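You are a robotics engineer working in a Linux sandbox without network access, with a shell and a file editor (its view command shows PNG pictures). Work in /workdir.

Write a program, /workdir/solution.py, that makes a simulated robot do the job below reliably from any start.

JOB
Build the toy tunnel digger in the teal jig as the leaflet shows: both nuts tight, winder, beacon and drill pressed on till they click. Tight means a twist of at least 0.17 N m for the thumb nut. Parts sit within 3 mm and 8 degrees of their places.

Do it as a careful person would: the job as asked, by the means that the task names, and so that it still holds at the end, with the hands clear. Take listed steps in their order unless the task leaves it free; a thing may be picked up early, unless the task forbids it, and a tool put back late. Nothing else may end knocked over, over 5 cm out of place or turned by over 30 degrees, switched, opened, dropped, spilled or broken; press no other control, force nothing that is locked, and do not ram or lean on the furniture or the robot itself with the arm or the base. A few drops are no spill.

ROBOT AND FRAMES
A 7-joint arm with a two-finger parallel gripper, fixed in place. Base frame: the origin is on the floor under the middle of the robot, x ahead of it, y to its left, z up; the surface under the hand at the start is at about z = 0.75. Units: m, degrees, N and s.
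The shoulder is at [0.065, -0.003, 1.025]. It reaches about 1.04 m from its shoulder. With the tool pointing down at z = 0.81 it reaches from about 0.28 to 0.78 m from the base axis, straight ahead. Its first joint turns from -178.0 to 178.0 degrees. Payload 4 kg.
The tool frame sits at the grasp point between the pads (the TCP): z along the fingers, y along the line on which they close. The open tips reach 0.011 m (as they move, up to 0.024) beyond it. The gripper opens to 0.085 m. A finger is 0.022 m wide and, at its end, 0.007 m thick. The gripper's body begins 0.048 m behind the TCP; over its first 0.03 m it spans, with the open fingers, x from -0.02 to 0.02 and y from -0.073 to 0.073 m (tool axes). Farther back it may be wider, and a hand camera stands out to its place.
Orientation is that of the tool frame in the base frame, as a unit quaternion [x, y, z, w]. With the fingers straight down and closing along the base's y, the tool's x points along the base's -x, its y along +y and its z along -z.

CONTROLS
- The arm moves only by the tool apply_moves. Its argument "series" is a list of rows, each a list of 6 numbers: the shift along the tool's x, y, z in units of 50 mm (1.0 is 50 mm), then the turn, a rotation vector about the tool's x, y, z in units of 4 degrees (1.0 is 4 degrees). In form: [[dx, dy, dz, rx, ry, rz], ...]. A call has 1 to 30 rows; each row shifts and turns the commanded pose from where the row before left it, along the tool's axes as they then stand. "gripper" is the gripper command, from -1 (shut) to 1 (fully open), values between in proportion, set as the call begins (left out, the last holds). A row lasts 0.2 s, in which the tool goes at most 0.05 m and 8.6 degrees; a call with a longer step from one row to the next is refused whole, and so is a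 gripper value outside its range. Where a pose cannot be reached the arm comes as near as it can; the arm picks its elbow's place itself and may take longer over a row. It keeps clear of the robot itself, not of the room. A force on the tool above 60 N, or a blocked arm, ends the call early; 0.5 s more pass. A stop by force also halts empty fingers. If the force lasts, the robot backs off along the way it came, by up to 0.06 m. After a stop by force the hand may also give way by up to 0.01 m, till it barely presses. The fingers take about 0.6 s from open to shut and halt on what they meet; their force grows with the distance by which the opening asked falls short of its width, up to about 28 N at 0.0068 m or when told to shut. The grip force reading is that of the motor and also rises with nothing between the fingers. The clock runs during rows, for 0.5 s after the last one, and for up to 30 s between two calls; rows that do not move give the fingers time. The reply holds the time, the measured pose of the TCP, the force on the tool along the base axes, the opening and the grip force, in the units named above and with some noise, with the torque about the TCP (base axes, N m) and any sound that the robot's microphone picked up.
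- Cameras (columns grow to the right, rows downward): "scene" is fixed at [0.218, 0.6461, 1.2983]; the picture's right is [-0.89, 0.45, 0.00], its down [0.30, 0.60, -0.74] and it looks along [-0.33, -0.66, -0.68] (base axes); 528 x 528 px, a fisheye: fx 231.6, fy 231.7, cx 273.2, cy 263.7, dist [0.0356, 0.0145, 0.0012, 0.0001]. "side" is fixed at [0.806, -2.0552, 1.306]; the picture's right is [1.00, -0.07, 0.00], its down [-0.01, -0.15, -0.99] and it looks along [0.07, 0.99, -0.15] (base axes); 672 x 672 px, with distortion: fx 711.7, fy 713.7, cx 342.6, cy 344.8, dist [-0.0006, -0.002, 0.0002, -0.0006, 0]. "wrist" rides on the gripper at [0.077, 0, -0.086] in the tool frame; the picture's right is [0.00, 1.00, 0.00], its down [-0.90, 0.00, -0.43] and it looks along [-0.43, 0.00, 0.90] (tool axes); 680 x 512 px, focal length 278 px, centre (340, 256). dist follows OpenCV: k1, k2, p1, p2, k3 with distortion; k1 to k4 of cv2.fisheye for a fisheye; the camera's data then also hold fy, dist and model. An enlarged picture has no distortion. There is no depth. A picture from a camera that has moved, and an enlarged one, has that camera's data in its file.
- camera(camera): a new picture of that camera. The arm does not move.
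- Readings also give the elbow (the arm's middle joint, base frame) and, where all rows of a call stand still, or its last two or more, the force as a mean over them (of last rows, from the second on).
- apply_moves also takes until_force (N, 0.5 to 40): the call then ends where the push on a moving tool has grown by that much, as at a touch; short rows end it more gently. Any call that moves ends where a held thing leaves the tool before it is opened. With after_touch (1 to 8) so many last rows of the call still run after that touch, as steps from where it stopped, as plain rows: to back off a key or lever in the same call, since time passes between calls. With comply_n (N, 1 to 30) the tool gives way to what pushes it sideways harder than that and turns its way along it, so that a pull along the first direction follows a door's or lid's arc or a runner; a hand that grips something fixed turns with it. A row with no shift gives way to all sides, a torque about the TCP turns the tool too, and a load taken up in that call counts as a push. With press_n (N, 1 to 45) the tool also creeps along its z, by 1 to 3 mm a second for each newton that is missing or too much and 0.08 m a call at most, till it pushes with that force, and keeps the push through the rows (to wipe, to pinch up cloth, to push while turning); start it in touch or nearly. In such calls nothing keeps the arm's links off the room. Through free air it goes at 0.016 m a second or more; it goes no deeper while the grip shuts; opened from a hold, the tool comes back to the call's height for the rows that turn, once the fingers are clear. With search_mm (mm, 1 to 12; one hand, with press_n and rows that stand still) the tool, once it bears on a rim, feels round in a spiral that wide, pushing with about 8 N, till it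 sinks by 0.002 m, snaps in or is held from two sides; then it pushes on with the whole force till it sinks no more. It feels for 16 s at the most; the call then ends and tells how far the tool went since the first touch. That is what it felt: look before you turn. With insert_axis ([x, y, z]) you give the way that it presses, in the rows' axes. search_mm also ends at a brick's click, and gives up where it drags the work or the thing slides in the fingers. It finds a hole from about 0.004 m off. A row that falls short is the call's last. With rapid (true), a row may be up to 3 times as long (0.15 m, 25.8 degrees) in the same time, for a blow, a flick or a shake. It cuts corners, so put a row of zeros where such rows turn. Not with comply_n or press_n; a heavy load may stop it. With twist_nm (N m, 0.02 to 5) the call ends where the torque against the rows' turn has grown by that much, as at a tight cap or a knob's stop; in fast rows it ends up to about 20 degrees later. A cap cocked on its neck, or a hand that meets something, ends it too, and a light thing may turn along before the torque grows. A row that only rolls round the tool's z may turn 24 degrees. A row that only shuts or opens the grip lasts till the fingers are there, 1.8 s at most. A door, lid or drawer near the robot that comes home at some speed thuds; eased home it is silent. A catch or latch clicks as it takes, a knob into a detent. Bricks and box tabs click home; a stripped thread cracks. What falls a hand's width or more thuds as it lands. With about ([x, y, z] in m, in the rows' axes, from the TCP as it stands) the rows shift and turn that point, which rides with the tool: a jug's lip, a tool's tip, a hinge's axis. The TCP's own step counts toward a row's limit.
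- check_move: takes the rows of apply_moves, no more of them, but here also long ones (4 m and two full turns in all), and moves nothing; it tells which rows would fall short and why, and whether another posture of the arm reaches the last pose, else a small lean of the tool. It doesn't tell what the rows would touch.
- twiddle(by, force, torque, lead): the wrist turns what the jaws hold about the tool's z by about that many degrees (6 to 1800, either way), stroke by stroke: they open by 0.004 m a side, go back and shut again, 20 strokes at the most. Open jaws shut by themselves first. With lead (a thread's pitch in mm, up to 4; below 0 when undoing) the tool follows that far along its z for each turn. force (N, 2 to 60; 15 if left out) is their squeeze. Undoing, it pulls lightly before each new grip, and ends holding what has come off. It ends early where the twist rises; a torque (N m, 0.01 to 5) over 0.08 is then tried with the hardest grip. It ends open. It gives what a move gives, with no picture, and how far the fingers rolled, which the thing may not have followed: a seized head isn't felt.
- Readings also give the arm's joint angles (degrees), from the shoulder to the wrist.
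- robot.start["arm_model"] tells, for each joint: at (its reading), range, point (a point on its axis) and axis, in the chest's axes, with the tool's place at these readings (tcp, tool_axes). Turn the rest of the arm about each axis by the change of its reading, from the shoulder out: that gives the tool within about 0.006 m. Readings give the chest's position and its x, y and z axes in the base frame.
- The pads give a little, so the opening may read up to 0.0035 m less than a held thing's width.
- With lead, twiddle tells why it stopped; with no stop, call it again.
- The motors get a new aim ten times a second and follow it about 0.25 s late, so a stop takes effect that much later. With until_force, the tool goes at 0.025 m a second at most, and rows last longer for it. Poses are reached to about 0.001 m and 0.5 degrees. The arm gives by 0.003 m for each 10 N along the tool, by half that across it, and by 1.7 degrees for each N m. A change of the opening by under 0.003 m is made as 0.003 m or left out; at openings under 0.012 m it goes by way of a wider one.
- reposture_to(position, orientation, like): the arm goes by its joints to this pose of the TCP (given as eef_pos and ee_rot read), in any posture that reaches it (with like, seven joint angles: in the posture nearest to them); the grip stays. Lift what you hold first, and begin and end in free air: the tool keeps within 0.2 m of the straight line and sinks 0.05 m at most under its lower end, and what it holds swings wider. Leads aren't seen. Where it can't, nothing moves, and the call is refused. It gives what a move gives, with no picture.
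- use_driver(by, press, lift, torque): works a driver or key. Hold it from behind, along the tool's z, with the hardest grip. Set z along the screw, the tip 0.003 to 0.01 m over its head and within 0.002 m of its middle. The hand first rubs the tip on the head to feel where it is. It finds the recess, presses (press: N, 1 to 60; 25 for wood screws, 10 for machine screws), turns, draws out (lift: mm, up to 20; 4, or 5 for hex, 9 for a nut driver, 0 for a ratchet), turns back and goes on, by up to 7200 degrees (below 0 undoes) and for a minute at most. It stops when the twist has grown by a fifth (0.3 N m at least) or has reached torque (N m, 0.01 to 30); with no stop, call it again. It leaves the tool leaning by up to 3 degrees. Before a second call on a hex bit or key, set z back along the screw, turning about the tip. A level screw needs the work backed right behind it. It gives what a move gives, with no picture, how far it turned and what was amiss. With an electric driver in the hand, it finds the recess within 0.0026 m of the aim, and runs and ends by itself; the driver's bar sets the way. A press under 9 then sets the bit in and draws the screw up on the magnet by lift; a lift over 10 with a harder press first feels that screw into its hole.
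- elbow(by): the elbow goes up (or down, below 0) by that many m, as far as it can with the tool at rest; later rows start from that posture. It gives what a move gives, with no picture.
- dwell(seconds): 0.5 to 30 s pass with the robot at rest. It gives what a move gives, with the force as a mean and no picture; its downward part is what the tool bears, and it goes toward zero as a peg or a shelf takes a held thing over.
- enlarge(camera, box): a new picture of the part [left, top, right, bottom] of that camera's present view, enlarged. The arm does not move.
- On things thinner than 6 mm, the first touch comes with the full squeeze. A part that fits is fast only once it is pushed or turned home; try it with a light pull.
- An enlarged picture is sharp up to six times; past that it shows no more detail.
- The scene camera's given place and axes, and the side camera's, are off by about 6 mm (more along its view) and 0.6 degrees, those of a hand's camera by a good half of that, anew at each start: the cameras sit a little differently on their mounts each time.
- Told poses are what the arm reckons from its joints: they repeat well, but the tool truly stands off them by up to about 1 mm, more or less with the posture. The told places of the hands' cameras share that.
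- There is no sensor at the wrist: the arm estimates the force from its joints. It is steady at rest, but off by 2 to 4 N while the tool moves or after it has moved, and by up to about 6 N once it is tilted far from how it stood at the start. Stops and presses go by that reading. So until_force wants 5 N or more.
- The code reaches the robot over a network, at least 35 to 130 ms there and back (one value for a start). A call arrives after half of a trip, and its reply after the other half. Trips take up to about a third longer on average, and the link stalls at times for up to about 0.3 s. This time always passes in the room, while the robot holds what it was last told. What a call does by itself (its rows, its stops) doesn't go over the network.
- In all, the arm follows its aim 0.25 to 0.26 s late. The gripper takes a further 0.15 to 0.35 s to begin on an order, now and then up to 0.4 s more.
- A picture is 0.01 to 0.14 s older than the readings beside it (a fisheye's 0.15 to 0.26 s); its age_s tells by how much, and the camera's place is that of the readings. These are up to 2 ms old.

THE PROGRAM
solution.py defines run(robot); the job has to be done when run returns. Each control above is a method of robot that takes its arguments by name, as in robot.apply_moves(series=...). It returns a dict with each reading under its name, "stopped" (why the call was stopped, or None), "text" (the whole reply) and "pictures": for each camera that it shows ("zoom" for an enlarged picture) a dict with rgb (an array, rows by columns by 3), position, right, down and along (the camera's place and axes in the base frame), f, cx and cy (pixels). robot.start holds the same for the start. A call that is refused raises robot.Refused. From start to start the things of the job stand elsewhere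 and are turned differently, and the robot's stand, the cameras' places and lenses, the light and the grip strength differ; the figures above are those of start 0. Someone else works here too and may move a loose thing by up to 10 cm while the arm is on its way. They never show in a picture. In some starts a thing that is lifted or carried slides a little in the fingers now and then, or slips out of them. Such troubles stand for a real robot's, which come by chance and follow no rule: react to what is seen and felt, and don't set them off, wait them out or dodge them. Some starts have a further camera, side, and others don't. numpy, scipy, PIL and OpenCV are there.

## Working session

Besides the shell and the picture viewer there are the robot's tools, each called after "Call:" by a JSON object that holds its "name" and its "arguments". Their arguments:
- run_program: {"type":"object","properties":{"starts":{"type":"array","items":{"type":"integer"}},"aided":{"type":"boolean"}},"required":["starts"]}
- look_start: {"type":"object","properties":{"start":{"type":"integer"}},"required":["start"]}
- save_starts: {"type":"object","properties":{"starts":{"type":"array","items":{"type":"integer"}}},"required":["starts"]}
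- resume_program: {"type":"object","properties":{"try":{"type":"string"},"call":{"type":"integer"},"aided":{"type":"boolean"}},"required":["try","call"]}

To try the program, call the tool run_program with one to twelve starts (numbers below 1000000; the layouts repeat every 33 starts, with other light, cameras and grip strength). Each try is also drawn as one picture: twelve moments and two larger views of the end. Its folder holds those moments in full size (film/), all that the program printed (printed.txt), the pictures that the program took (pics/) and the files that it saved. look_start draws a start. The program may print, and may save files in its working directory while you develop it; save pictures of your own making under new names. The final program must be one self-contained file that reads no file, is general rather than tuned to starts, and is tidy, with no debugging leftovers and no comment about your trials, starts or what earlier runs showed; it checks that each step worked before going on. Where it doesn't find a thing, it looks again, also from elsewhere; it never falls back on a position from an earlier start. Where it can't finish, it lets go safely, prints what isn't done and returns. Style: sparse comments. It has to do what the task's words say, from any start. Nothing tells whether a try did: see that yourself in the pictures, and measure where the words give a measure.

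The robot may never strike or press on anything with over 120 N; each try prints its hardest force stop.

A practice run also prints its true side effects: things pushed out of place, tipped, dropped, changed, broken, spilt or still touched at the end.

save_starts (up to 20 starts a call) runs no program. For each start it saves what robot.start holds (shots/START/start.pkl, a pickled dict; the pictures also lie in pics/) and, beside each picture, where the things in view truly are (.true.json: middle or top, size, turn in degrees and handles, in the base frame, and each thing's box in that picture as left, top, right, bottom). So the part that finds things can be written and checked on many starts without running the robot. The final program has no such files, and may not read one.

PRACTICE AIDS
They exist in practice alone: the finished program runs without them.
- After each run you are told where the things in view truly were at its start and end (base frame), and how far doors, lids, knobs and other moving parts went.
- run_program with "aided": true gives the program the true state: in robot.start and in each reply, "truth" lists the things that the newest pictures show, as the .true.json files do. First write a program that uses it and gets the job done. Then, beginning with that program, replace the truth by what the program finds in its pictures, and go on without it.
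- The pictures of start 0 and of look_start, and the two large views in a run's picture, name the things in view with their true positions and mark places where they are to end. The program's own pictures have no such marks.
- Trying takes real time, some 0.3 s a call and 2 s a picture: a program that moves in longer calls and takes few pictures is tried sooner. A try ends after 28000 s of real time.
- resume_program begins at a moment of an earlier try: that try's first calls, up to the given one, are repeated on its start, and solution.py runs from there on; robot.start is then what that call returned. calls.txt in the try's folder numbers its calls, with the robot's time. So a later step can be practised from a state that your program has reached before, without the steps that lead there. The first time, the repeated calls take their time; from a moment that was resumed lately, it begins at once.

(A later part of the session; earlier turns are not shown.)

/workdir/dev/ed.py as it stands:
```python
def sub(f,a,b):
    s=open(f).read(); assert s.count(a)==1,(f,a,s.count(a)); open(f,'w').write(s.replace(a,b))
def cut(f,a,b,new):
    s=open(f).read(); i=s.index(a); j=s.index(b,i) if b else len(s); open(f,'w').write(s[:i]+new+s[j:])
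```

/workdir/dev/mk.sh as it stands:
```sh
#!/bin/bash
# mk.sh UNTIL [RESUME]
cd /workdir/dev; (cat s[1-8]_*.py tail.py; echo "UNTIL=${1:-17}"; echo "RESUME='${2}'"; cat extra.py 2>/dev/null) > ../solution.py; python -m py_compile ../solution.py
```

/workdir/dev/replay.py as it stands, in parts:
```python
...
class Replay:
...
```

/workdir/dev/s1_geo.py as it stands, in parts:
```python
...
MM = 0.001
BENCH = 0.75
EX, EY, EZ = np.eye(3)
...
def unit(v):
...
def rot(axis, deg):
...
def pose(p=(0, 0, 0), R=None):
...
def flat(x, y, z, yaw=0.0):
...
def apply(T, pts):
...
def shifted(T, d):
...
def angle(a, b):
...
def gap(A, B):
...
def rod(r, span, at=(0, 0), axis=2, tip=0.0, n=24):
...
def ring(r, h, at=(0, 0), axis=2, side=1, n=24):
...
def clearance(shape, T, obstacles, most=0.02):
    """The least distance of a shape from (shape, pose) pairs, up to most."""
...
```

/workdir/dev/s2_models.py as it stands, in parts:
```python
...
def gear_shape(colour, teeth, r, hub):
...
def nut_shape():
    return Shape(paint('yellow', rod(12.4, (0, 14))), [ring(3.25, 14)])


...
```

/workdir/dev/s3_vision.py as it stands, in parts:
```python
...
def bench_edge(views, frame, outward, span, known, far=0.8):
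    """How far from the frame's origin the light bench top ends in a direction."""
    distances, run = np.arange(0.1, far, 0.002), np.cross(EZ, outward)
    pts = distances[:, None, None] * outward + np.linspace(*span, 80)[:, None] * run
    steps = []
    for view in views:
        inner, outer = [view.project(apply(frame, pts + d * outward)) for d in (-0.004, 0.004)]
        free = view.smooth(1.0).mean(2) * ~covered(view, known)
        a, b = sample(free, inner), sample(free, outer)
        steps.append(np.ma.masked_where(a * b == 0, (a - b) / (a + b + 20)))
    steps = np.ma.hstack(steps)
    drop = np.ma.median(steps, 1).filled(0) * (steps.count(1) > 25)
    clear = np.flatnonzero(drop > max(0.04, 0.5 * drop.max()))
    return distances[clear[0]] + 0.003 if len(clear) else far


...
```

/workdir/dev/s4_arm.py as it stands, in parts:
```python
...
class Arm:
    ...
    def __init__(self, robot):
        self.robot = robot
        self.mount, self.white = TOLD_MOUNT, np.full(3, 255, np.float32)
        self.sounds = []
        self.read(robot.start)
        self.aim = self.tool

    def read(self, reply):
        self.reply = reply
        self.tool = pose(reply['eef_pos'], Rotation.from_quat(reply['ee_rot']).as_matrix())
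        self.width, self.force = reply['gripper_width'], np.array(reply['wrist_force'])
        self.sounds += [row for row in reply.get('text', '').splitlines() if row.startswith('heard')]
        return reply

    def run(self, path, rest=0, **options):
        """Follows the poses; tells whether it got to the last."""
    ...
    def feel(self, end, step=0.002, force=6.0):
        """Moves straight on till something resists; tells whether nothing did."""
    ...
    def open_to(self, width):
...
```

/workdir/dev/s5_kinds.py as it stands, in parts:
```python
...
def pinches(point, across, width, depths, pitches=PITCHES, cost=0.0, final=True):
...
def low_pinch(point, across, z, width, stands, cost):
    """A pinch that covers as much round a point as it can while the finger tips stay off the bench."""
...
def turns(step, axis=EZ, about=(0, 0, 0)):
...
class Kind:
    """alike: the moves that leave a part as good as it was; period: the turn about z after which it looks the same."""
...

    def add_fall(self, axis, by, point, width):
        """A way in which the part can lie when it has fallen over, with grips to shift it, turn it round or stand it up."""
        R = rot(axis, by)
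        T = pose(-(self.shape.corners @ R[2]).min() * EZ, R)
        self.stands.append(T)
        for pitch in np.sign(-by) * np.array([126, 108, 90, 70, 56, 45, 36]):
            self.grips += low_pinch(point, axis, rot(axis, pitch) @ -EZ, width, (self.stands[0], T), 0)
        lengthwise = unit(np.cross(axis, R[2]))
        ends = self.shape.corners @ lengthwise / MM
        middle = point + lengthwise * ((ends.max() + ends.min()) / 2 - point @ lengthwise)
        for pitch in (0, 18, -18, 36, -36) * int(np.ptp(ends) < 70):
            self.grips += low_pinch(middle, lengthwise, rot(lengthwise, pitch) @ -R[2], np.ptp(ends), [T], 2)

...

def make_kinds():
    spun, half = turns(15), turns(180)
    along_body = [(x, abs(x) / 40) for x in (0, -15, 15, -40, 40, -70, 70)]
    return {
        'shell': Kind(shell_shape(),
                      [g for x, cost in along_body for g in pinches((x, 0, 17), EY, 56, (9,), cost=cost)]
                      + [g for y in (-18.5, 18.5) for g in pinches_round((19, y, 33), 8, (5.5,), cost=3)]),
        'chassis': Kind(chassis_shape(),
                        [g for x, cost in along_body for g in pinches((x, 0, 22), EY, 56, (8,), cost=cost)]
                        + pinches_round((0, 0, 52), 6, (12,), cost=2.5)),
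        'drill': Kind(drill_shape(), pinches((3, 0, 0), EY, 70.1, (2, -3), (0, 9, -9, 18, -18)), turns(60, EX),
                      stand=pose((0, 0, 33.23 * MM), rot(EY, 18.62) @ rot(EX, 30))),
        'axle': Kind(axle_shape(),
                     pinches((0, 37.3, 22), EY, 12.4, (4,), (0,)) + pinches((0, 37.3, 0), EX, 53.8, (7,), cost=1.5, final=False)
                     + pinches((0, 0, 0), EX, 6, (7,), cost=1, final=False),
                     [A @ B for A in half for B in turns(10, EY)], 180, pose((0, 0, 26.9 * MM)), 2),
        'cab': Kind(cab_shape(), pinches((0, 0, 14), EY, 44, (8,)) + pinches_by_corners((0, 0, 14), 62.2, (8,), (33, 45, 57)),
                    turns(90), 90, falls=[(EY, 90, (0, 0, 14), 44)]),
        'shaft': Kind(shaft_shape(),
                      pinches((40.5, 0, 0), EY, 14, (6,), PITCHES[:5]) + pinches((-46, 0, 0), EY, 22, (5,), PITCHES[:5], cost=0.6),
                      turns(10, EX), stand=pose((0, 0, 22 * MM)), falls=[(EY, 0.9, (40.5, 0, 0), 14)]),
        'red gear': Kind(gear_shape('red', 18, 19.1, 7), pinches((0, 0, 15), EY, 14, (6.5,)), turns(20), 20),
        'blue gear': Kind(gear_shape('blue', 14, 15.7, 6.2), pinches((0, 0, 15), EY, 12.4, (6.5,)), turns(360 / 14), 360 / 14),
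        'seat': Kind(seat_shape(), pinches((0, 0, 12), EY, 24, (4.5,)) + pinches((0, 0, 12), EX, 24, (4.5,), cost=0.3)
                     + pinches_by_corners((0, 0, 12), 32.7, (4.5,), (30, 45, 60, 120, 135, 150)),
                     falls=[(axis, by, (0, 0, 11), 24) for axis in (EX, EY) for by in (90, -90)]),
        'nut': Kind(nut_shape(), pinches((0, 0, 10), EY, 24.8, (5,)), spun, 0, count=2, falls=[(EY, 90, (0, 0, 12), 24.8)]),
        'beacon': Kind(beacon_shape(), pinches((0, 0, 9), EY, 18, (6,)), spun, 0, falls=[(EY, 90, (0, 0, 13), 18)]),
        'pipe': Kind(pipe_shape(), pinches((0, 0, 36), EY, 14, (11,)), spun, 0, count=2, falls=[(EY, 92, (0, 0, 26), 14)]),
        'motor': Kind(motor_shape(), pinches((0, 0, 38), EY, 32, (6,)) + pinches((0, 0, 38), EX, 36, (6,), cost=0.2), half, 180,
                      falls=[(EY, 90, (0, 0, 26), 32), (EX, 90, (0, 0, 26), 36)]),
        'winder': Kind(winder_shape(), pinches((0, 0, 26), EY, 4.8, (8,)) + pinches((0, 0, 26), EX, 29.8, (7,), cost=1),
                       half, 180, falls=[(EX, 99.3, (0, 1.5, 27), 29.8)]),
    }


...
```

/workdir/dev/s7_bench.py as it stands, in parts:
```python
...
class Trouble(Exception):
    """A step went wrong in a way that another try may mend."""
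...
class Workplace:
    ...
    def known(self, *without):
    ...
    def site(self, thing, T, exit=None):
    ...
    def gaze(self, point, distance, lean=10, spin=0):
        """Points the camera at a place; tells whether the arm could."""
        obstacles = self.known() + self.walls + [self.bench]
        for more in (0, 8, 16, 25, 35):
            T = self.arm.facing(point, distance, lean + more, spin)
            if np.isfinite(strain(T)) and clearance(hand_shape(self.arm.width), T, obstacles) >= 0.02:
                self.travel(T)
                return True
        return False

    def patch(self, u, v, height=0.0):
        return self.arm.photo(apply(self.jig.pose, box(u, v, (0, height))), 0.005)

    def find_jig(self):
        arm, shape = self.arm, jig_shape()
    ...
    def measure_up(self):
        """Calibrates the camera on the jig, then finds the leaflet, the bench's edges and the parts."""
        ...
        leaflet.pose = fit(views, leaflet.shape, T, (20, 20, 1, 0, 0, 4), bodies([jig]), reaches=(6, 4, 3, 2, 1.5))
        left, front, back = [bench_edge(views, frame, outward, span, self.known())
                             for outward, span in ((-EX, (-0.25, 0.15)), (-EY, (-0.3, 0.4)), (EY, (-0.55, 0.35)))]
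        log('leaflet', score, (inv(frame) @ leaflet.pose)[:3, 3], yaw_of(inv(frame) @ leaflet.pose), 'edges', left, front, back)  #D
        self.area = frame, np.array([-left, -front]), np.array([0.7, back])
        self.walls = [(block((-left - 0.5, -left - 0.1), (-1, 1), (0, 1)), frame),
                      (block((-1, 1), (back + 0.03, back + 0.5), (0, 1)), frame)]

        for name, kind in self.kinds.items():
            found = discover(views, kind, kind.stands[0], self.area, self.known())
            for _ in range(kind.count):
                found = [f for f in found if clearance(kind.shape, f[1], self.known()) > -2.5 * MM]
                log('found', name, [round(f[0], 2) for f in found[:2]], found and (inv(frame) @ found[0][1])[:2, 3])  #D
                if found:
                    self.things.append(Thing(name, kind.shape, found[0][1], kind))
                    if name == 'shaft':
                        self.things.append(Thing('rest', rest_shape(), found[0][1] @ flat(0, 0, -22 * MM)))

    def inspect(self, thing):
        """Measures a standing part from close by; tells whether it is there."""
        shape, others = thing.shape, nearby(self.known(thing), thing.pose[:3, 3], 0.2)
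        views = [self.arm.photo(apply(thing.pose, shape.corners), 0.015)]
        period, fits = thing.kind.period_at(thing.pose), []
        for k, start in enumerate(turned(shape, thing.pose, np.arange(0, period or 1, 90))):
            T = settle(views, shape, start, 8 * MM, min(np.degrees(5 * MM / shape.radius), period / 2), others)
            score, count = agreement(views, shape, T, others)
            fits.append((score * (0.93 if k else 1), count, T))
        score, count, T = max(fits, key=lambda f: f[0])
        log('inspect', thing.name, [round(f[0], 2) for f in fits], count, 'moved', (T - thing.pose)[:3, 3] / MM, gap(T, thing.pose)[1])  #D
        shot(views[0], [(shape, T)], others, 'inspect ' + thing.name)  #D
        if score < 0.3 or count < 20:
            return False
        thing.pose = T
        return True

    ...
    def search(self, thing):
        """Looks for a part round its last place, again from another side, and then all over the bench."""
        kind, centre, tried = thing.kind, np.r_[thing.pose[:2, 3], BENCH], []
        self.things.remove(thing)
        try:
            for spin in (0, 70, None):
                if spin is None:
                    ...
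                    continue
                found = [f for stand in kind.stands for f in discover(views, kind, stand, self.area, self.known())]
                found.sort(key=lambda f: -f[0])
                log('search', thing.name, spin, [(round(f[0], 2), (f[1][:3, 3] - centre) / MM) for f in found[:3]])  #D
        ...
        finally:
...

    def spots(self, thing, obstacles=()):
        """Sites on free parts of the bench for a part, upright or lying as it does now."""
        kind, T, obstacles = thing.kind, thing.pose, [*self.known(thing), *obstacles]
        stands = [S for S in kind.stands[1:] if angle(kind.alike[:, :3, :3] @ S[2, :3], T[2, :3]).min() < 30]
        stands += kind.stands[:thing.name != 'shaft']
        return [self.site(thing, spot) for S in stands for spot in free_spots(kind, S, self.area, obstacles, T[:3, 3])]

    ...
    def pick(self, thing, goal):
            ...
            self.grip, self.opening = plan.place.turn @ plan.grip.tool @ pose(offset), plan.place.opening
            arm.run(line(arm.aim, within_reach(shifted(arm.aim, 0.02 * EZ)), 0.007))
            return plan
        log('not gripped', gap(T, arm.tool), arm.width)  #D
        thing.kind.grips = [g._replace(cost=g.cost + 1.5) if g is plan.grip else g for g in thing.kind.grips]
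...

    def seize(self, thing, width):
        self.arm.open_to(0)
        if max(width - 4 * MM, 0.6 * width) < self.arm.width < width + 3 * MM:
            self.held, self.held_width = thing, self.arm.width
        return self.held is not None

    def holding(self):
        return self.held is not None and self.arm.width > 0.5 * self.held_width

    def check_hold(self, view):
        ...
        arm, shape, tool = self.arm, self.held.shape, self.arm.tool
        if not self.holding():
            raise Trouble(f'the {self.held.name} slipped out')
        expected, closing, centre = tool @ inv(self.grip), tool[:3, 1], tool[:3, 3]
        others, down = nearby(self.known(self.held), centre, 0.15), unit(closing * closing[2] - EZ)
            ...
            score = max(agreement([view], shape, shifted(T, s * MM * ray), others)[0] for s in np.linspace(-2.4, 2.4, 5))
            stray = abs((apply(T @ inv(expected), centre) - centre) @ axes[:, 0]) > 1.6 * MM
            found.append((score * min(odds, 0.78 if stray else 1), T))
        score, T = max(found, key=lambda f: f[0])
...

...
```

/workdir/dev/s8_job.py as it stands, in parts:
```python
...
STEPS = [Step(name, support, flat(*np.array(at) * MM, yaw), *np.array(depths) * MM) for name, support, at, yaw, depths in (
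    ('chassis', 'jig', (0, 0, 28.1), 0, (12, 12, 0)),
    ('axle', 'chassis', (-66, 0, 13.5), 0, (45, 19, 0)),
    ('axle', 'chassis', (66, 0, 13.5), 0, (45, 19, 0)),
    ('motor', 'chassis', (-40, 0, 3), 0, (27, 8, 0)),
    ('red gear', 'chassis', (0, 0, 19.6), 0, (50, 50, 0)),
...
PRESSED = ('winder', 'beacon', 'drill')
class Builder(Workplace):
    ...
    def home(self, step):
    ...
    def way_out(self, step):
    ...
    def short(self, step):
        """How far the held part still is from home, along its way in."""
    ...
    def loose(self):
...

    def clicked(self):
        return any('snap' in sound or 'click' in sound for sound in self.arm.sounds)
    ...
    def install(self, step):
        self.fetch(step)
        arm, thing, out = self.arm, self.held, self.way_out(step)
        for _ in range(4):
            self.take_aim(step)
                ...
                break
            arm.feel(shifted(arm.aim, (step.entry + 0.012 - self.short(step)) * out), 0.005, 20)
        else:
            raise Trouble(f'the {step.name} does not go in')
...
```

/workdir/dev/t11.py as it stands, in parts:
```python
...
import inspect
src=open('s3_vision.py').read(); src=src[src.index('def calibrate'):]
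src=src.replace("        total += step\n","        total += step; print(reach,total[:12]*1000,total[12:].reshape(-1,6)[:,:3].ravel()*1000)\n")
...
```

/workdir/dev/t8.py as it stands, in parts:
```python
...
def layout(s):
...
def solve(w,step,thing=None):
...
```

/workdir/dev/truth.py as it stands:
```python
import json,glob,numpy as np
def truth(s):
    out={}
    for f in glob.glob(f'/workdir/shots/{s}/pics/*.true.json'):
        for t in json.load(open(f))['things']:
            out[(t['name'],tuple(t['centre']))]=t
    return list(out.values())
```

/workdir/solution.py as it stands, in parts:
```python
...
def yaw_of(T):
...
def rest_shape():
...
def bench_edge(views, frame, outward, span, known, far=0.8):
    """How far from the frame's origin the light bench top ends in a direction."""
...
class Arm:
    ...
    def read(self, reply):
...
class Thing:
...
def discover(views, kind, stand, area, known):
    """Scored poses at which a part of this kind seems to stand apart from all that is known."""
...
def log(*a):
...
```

```bash
cd /workdir/dev && cp -r /workdir/dev /workdir/dev_022 2>/dev/null; cat > e1.py <<'EOF'
from ed import *
sub('s2_models.py',"rod(12.4, (0, 14))), [ring(3.25, 14)])","rod(12.4, (0, 14))), [ring(3.25, 14), ring(4.2, 0, side=-1)])")
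cut('s5_kinds.py',"    def add_fall(","        lengthwise = unit(",'''    def resting(self, R):
        return pose(-(self.shape.corners @ R[2]).min() * EZ, R)

    def add_fall(self, axis, by, point, width, before=0):
        """A way in which the part can lie when it has fallen over, with grips to shift it, turn it round or tip it back to before."""
        R = rot(axis, by)
        T, last = self.resting(R), self.resting(rot(axis, before)) if before else self.stands[0]
        self.stands.append(T)
        for pitch in np.sign(-by) * np.array([126, 108, 90, 70, 56, 45, 36]) - before:
            if abs(pitch + by) < 60:
                self.grips += low_pinch(point, axis, rot(axis, pitch) @ -EZ, width, (last, T), 0)
''')
sub('s5_kinds.py',"180, pose((0, 0, 26.9 * MM)), 2),","180, pose((0, 0, 26.9 * MM)), 2, [(EX, 90, (0, 37.3, 0), 53.8)]),")
sub('s5_kinds.py',"turns(90), 90, falls=[(EY, 90, (0, 0, 14), 44)]),","turns(90), 90, falls=[(EY, 90, (0, 0, 14), 44), (EY, 162.5, (0, 0, 10), 44, 90)]),")
sub('s5_kinds.py',"falls=[(axis, by, (0, 0, 11), 24) for axis in (EX, EY) for by in (90, -90)]),","falls=[(axis, by, (0, 0, 11), 24) for axis in (EX, EY) for by in (90, -90)] + [(EY, 138.4, (0, 0, 5), 24, 90)]),")
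sub('s5_kinds.py',"count=2, falls=[(EY, 90, (0, 0, 12), 24.8)]),","count=2,\n                    falls=[(EY, 90, (0, 0, 12), 24.8), (EY, 180, (0, 0, 2), 24.8, 90)]),")
cut('s5_kinds.py',"        'red gear': Kind(","        'seat': Kind(","""        'red gear': gear_kind('red', 18, 19.1, 7, 126.4),
        'blue gear': gear_kind('blue', 14, 15.7, 6.2, 119.6),
""")
sub('s5_kinds.py',"def make_kinds():",'''def gear_kind(colour, teeth, r, hub, toppled):
    """A toppled gear is turned a quarter back, from where it tips onto its face by itself."""
    axis = rot(EZ, 180 / teeth) @ EY
    return Kind(gear_shape(colour, teeth, r, hub), pinches((0, 0, 15), EY, 2 * hub, (6.5,)), turns(360 / teeth), 360 / teeth,
                falls=[(axis, toppled - 85, (0, 0, 15), 2 * hub), (axis, toppled, (0, 0, 3), 2 * r - 0.5, toppled - 85)])


def make_kinds():''')
cut('s7_bench.py',"        stands = [S for S in kind.stands[1:] if angle(","        return [self.site(thing, spot)","""        leans = [angle(kind.alike[:, :3, :3] @ S[2, :3], T[2, :3]).min() for S in kind.stands]
        stands = [S for S, lean in zip(kind.stands[1:], leans[1:]) if lean < (95 if leans[0] > 110 else 30)]
        stands += kind.stands[:thing.name != 'shaft']
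""")
sub('s7_bench.py','"""Sites on free parts of the bench for a part, upright or lying as it does now."""','"""Sites on free parts of the bench for a part: upright, lying as it does now, or halfway back from upside down."""')
sub('s7_bench.py',"""0.02 * EZ)), 0.007))
            return plan""","""0.02 * EZ)), 0.007))
            self.mind_hold()
            return plan""")
sub('s7_bench.py',"""        return self.held is not None and self.arm.width > 0.5 * self.held_width
""","""        return self.held is not None and self.arm.width > 0.5 * self.held_width and not self.arm.emptied

    def mind_hold(self):
        if not self.holding():
            raise Trouble(f'the {self.held.name} slipped out')
""")
sub('s7_bench.py',"""        if not self.holding():
            raise Trouble(f'the {self.held.name} slipped out')
        expected,""","""        self.mind_hold()
        expected,""")
sub('s7_bench.py',"""        self.arm.open_to(0)
        if max(""","""        self.arm.open_to(0)
        self.arm.emptied = False
        if max(""")
sub('s4_arm.py',"        self.sounds = []\n","        self.sounds, self.emptied = [], False\n")
sub('s4_arm.py',"        return reply\n\n    def run","        self.emptied |= 'left the tool' in str(reply.get('stopped'))\n        return reply\n\n    def run")
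sub('s7_bench.py',"""            stray = abs((apply(T @ inv(expected), centre) - centre) @ axes[:, 0]) > 1.6 * MM
            found.append((score * min(odds, 0.78 if stray else 1), T))""","""            aside, _, lower = (apply(T @ inv(expected), centre) - centre) @ axes
            found.append((score * min(odds, 0.6 if lower < -1.2 * MM else 0.78 if abs(aside) > 1.6 * MM else 1), T))""")
# bench edge
sub('s3_vision.py',"    drop = np.ma.median(steps, 1).filled(0) * (steps.count(1) > 25)\n","    drop = np.array([np.percentile(row.compressed(), 25) if row.count() > 25 else 0 for row in steps])\n")
# nut upside down
sub('s8_job.py',"""            return False
        if step.name in PRESSED:""","""            return False
        if step.name == 'nut' and self.short(step) < 2.5 * MM:
            self.withdraw(step)
            self.grip = pose((0, 0, 14 * MM), rot(EX, 180)) @ self.grip
            raise Trouble('the nut is upside down: its thread does not catch')
        if step.name in PRESSED:""")
sub('s8_job.py',"""    def clicked(self):""","""    def withdraw(self, step):
        self.arm.feel(shifted(self.arm.aim, (step.entry + 0.012 - self.short(step)) * self.way_out(step)), 0.005, 20)

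    def clicked(self):""")
sub('s8_job.py',"            arm.feel(shifted(arm.aim, (step.entry + 0.012 - self.short(step)) * out), 0.005, 20)\n","            self.withdraw(step)\n")
sub('s8_job.py',"arm, thing, out = self.arm, self.held, self.way_out(step)\n        for _ in range(4):","thing = self.held\n        for _ in range(4):")
EOF
python e1.py; cat t13.py; cat t4.py; cat t10.py | head -30
```

```text
from t9 import *
K=BASE.kinds
for n,k in {}.items():
    fg=[g for g in k.grips if not g.final and g.cost<1.5][::2]
    if len(k.stands)>1: print(n,[(round(angle(g.tool[:3,2],-EZ)),round((1.5-g.cost)*6,1)) for g in fg])
rng=np.random.default_rng(0)
for s in map(int,sys.argv[1:]):
    w,L=layout(s); res=[]
    for st in STEPS:
        th=min([t for t in w.loose() if t.name==st.name],key=lambda t:gap(t.pose,w.home(st))[0])
        if len(th.kind.stands)>1:
            S=th.kind.stands[rng.integers(1,len(th.kind.stands))]
            for _ in range(50):
                T=flat(*(th.pose[:2,3]+rng.normal(0,.03,2)),BENCH,rng.uniform(0,360))@S
                if clearance(th.shape,T,w.known(th))>0.002: break
            th.pose=T; r=solve(w,st,th)
            if "FAIL" in r: th.pose=T; print(s,r,len(w.spots(th)),end=" "); why(w,th); th.pose=w.home(st)
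        else: th.pose=w.home(st); w.fitted.append(th)
    print(s,*[f'{n}{o}' for n,o in res],flush=True)
from dv import *
exec(open('tail.py').read().split('def run(')[0].replace("with open('log.txt', 'a') as o: print(CALLS[0], *[f(g(x)) for x in a], file=o)","print(*[f(g(x)) for x in a])"))
import dv
dv.log=log; dv.extra=extra; dv.shot=lambda *a:None
class R: start=dict(eef_pos=[.3,.3,1],ee_rot=[0,1,0,0],gripper_width=.05,wrist_force=[0,0,0])
def world(f):
    w=Builder(R()); s=pickle.load(open(f,'rb')); s=s.get('state',s); restore(w,s); w.arm.tool=s['tool']; return w
if __name__=='__main__':
    w=world('../runs/016_start8/state16.pkl'); d=[t for t in w.things if t.name=='drill'][0]
    goal=w.site(d,w.named('shaft').pose@STEPS[16].place,0.04*w.jig.pose[:3,0]); src=w.site(d,d.pose)
    for i,g in enumerate(d.kind.grips):
        print(i,src.strains[i],src.stance(i).cost,goal.strains[i],goal.stance(i).cost, clearance(hand_shape(g.width+.014),g.tool,[(d.shape,np.eye(4))]))
from replay import *
def stands_of(run):
    g={}; exec(open(run+'/solution.py').read(),g); g['log']=lambda *a:None
    w=g['Builder'](Replay(run)); got={}
    class Stop(Exception): pass
    def cal(eye,stands,shape,T): got.update(stands=stands,T=T); raise Stop
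    g['calibrate']=cal
    try: w.find_jig(); w.measure_up()
    except Stop: pass
    for v in sum(got["stands"],[]): v.__class__=View
    return w,got
if __name__=='__main__':
  for s in map(int,sys.argv[1:]):
    w,g=stands_of(f'../runs/020_start{s}'); T=calibrate(w.arm,g['stands'],w.jig.shape,g['T']); T=calibrate(w.arm,g["stands"],w.jig.shape,T)
    print(s,(w.arm.mount-TOLD_MOUNT)[:3,3]*1000,rotvec(w.arm.mount[:3,:3]@TOLD_MOUNT[:3,:3].T),T[:3,3]*1000,yaw_of(T))
    for vs in g['stands']:
        F=fit(vs,w.jig.shape,T,(5,5,0,0,0,2),reaches=(5,4,3,2.5,1.5,1,.6,.4))
        print('   roll',round(posture(vs[0].tool)[2]),'tilt',round(angle(vs[0].tool[:3,2],-EZ)),'agree %.2f'%agreement(vs,w.jig.shape,T)[0],'own %.2f'%agreement(vs,w.jig.shape,F)[0],(inv(T)@F)[:3,3]*1000,round(yaw_of(inv(T)@F),2))
```

```bash
cd /workdir/dev && cat t9.py t8.py replay.py dv.py; cat > t14.py <<'EOF'
from t9 import *
rng=np.random.default_rng(0)
for s in map(int,sys.argv[1:]):
    w,L=layout(s); res=[]
    for st in STEPS:
        th=min([t for t in w.loose() if t.name==st.name],key=lambda t:gap(t.pose,w.home(st))[0])
        if st.name in ('nut','cab','seat','red gear','blue gear','axle'):
            S=th.kind.stands[-1]
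            for _ in range(50):
                T=flat(*(th.pose[:2,3]+rng.normal(0,.03,2)),BENCH,rng.uniform(0,360))@S
                if clearance(th.shape,T,w.known(th))>0.002: break
            th.pose=T; t=time.time(); r=solve(w,st,th); res.append(f'{r} {time.time()-t:.0f}s')
            if "FAIL" in r: th.pose=w.home(st)
        else: th.pose=w.home(st); w.fitted.append(th)
    print(s,*res,flush=True)
EOF
python t14.py 0 1 2
```

```text
from t8 import *
def why(w,th):
    src=w.site(th,th.pose); rows=[]
    for i,g in enumerate(th.kind.grips):
        for k in np.flatnonzero(np.isfinite(src.strains[i])):
            T=src.tools[i,k]; h=hand_shape(g.width+.007)
            c=sorted([(min(clearance(h,T@flat(0,0,-z),[(t.shape,t.pose)]) for z in (0,.025,.05)),t.name) for t in w.things if t is not th]+[(clearance(hand_shape(g.width),T,[w.bench]),'bench'),(clearance(h,T,w.walls),'wall'),(clearance(h,T,[(th.shape,th.pose)]),'self')])[0]
            rows.append((round(c[0]*1000,1),c[1],i,round(angle(T[:3,2],-EZ)),round(posture(T)[2]),round(posture(T)[0],3)))
    print(th.name,(inv(w.jig.pose)@th.pose)[:2,3],round(np.hypot(*(th.pose[:2,3]-SHOULDER[:2])),3),len(rows),[tuple(map(lambda x:x if isinstance(x,str) else float(x),r)) for r in sorted(rows)[::-1][:2]])
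if __name__=='__main__':
  for s in (7,9,10,15,17):
    w,L=layout(s); start={t:t.pose for t in w.things}
    for k,st in enumerate(STEPS):
        if 'FAIL' in solve(w,st):
            th=w.fitted[-1]; home=th.pose; th.pose=start[th]; print(s,end=' '); why(w,th); th.pose=home
from t6 import *
from truth import truth
NAMES={'black chassis':'chassis','wheel axle':'axle','white motor':'motor','green shaft':'shaft','yellow shell':'shell','exhaust pipe':'pipe','red seat':'seat','orange cab':'cab','thumb nut':'nut','blue beacon':'beacon','silver winder':'winder','red gear':'red gear','blue gear':'blue gear'}
BASE=world('../runs/018_start0/state0.pkl')
def jig_of(s):
    p=pickle.load(open(f'/workdir/shots/{s}/start.pkl','rb'))['pictures']['scene']
    h,sa,v=cv2.split(cv2.cvtColor(p['rgb'].astype('f4')/255,cv2.COLOR_RGB2HSV))
    ys,xs=np.nonzero((abs(h-183)<20)&(sa>.3)&(v>.12))
    K=np.array([[p['f'],0,p['cx']],[0,p.get('fy',p['f']),p['cy']],[0,0,1.]])
    q=cv2.fisheye.undistortPoints(np.c_[xs,ys].astype('f8')[:,None],K,np.array(p['dist'],'f8'))[:,0]
    ray=q[:,:1]*p['right']+q[:,1:]*np.array(p['down'])+p['along']; P=p['position']+ray*(0.778-p['position'][2])/ray[:,2:]
    c=np.mean([t['centre'] for t in truth(s)],0); P=P[np.linalg.norm(P-c,axis=1)<.35]
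    P=P[np.linalg.norm(P-np.median(P,0),axis=1)<.15]
    (x,y),(a,b),ang=cv2.minAreaRect(P[:,:2].astype('f4')*1000)
    if a<b: ang+=90
    az=azimuth([x/1000,y/1000]); ang=45*round(np.mean([az-90+wrap(t['yaw']-az+90,180) for t in truth(s) if t['name']=='wheel axle'])/45); ang=-45 if s==17 else ang; P2=apply(flat(0,0,0,-ang),P); c=np.percentile(P2,[6,94],axis=0).mean(0); x,y,_=apply(flat(0,0,0,ang),c)*1000
    return flat(x/1000,y/1000,BENCH,ang),max(a,b)
def layout(s):
    w=BASE; J,L=jig_of(s); K=w.kinds
    w.things=w.things[:2]; w.jig.pose=J; w.things[1].pose=J@flat(.018,.098,0); w.fitted=[]; w.held=None
    w.area=J,np.array([-.389,-.235]),np.array([.7,.267]); w.walls=[(sh,J) for sh,_ in w.walls]
    for t in truth(s):
        n=NAMES[t['name']]; k=K[n]; T=flat(*t['centre'][:2],BENCH,t['yaw']-90*(n=='shaft'))@k.stands[0]
        w.things.append(Thing(n,k.shape,T,k))
        if n=='shaft': w.things.append(Thing('rest',REST,T@flat(0,0,-.022)))
    k=K['drill']; w.things.append(Thing('drill',k.shape,J@flat(.187,-.065,0,0)@k.stands[0],k))
    return w,L
REST=rest_shape()
def solve(w,step,thing=None):
    thing=thing or min([t for t in w.things if t.name==step.name and t not in w.fitted],key=lambda t:gap(t.pose,w.home(step))[0])
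    goal=w.site(thing,w.home(step),(step.entry+.015)*w.way_out(step)); out=[]
    for _ in range(5):
        try: p=w.plan(thing,goal)
        except Trouble: out.append('FAIL'); break
        out.append(round(float(p.cost),1)); thing.pose=p.target.pose
        if p.target is goal: break
    thing.pose=w.home(step); w.fitted.append(thing); return out
if __name__=='__main__':
  for s in map(int,sys.argv[1:]):
    w,L=layout(s); t=time.time()
    for _ in range(3):
        th,toy=w.hemmed_in(),w.finished_toy()
        if not th: break
        g=w.spots(th,toy)[0]; print(s,'hemmed',th.name,round(w.plan(th,g).cost,1),(inv(w.jig.pose)@g.pose)[:2,3]); th.pose=g.pose
    res=[(st.name,solve(w,st)) for st in STEPS]
    print(s,f'L{L:.0f} r{np.hypot(*(w.jig.pose[:2,3]-SHOULDER[:2])):.2f} y{yaw_of(w.jig.pose):.0f} t{time.time()-t:.0f}',*[f'{n}{o}' for n,o in res if len(o)>1 or o[0]=='FAIL' or o[0]>5.5],flush=True)
from t4 import *
import json,ast,resource
from PIL import Image
class Replay:
    Refused=Exception
    def __init__(s,run):
        s.run=run; s.n=0; st=int(run.split('start')[-1])%33
        s.start=pickle.load(open(f'/workdir/shots/{st}/start.pkl','rb'))
        s.pics=sorted(f for f in glob.glob(run+'/pics/*.png') if '/000_' not in f)
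        s.lines=open(run+'/replies.txt').read().split('\n')
    def __getattr__(s,name):
        def call(**k):
            l=s.lines[s.n]; s.n+=1; assert l.split()[1]==name,(l[:40],name)
            body=l[l.index("} {")+2:]; d=None
            for m in range(len(body)):
                if body[m]=='}':
                    try: d=ast.literal_eval(body[:m+1]); break
                    except Exception: pass
            d['pictures']={}
            for f in [s.pics.pop(0)] if name in ('camera','enlarge') else []:
                j=json.load(open(f[:-4]+'.json')); j['rgb']=np.array(Image.open(f))[...,:3]; d['pictures'][f.split('_')[-1][:-4]]=j
            return d
        return call
if __name__=='__main__':
    t=time.time(); w=WORLD[0]=Builder(Replay(sys.argv[1])); print('built',resource.getrusage(0).ru_maxrss/1e3,time.time()-t)
    if len(sys.argv)<3: dv.log=lambda *a:None
    elif sys.argv[2]=='old':
        g={}; exec(open(sys.argv[1]+'/solution.py').read(),g); g['log']=lambda *a:None; w=g['Builder'](Replay(sys.argv[1]))
    w.find_jig(); w.measure_up(); print('MB',resource.getrusage(0).ru_maxrss/1e3,'s',time.time()-t,time.process_time())
import pickle,glob,os,sys,time
for _f in sorted(glob.glob('/workdir/dev/s[1-9]_*.py')): exec(compile(open(_f).read(),_f,'exec'))
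np.set_printoptions(precision=4,suppress=True,linewidth=160)
class Eye: 
    def __init__(s,m=None,white=(255,255,255)): s.mount=TOLD_MOUNT.copy() if m is None else m; s.white=np.array(white,'f4')
def mkview(d,eye):
    v=View.__new__(View); v.tool,v.f,v.centre,v.width=d['tool'],d['f'],d['centre'],d['width']; v.rgb=d['rgb'].astype('f4'); v.size=np.array(v.rgb.shape[1::-1]); v.cache={}; v.eye=eye; return v
def load(f,eye): return [mkview(d,eye) for d in pickle.load(open(f,'rb'))]
def draw(view,items,gamma=0.7,others=()):
    im=(255*(view.rgb/255)**gamma).astype('u1').copy()
    for i,(shape,T) in enumerate(items):
        pts,px,n=view.edges(shape,T,[o for j,o in enumerate(items) if j!=i]+list(others),most=5000)
        for p,q in zip(px,n):
            t=np.array([q[1],-q[0]])*1.0
            cv2.line(im,tuple(np.round((p-t)*16).astype(int)),tuple(np.round((p+t)*16).astype(int)),(255,0,255),1,cv2.LINE_AA,4)
    return im
def sheet(ims,cols,path='/workdir/pics/m.png',flip=True,scale=1):
    ims=[i[::-1,::-1] if flip else i for i in ims]
    while len(ims)%cols: ims.append(ims[0]*0)
    W=np.vstack([np.hstack(ims[i:i+cols]) for i in range(0,len(ims),cols)])
    if scale!=1: W=cv2.resize(W,None,fx=scale,fy=scale,interpolation=cv2.INTER_AREA)
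    cv2.imwrite(path,W[...,::-1])
0 [8.2, 3.9] 0s [8.2, 3.9] 0s [11.3, 3.6] 1s [12.2, 8.9, 4.1] 2s [12.3, 7.1] 3s [12.3, 6.6] 4s [19.0, 13.1, 9.7, 4.2] 3s [10.5, 5.7] 1s
1 [8.3, 3.9] 1s [8.3, 3.9] 0s [8.5, 3.7] 1s [8.9, 4.2] 2s [13.0, 6.9] 3s [13.4, 7.0] 3s [13.3, 9.7, 4.2] 1s [10.2, 5.7] 1s
2 [8.4, 3.9] 1s [8.3, 3.9] 1s [11.9, 8.7, 3.8] 2s [12.1, 11.1, 4.2] 2s [12.9, 7.3] 4s [12.2, 6.2] 4s [13.2, 9.6, 4.2] 1s [10.6, 6.3] 2s
```

```bash
cd /workdir/dev && cat > e2.py <<'EOF'
from ed import *
cut('s7_bench.py',"        for name, kind in self.kinds.items():\n            found = discover","    def inspect(",'''        self.take_stock(views)

    def take_stock(self, views):
        doubtful = []
        for name, kind in self.kinds.items():
            found = discover(views, kind, kind.stands[0], self.area, self.known())
            for _ in range(kind.count):
                found = [f for f in found if clearance(kind.shape, f[1], self.known()) > -2.5 * MM]
                log('found', name, [round(f[0], 2) for f in found[:2]], found and (inv(self.jig.pose) @ found[0][1])[:2, 3])  #D
                score, T = found[0] if found else (0, self.jig.pose)
                thing = Thing(name, kind.shape, T, kind)
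                (self.things if score > 0.2 else doubtful).append(thing)
        for thing in doubtful:
            self.things.append(thing)
            self.search(thing)
        shaft = next(t for t in self.things if t.name == 'shaft')
        self.things.append(Thing('rest', rest_shape(), flat(*shaft.pose[:2, 3], BENCH, yaw_of(shaft.pose))))

''')
sub('s7_bench.py',"""                found = [f for stand in kind.stands for f in discover(views, kind, stand, self.area, self.known())]
""","""                area = self.area[0], self.area[1] - [0.1, 0.02], self.area[2] + 0.02
                found = [f for stand in kind.stands for f in discover(views, kind, stand, area, self.known())]
""")
EOF
python e2.py; ./mk.sh 17; cat > t15.py <<'EOF'
from replay import *
for run in sys.argv[1:]:
    g={}; exec(open(run+'/solution.py').read(),g); g['log']=lambda *a:None
    w=g['Builder'](Replay(run))
    class Stop(Exception): pass
    res=[]
    def be(views,frame,outward,span,known):
        res.append(bench_edge(views,frame,outward,span,known))
        if len(res)==3: raise Stop
        return 0
    g['bench_edge']=be
    try: w.find_jig(); w.measure_up()
    except Stop: print(run,res)
EOF
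python t15.py ../runs/022_start29 ../runs/022_start9 ../runs/022_start14
```

```text
../runs/022_start29 [np.float64(0.38900000000000023), np.float64(0.23700000000000013), np.float64(0.29100000000000015)]
../runs/022_start9 [np.float64(0.38900000000000023), np.float64(0.23500000000000013), np.float64(0.27100000000000013)]
../runs/022_start14 [np.float64(0.39100000000000024), np.float64(0.23500000000000013), np.float64(0.28900000000000015)]
```

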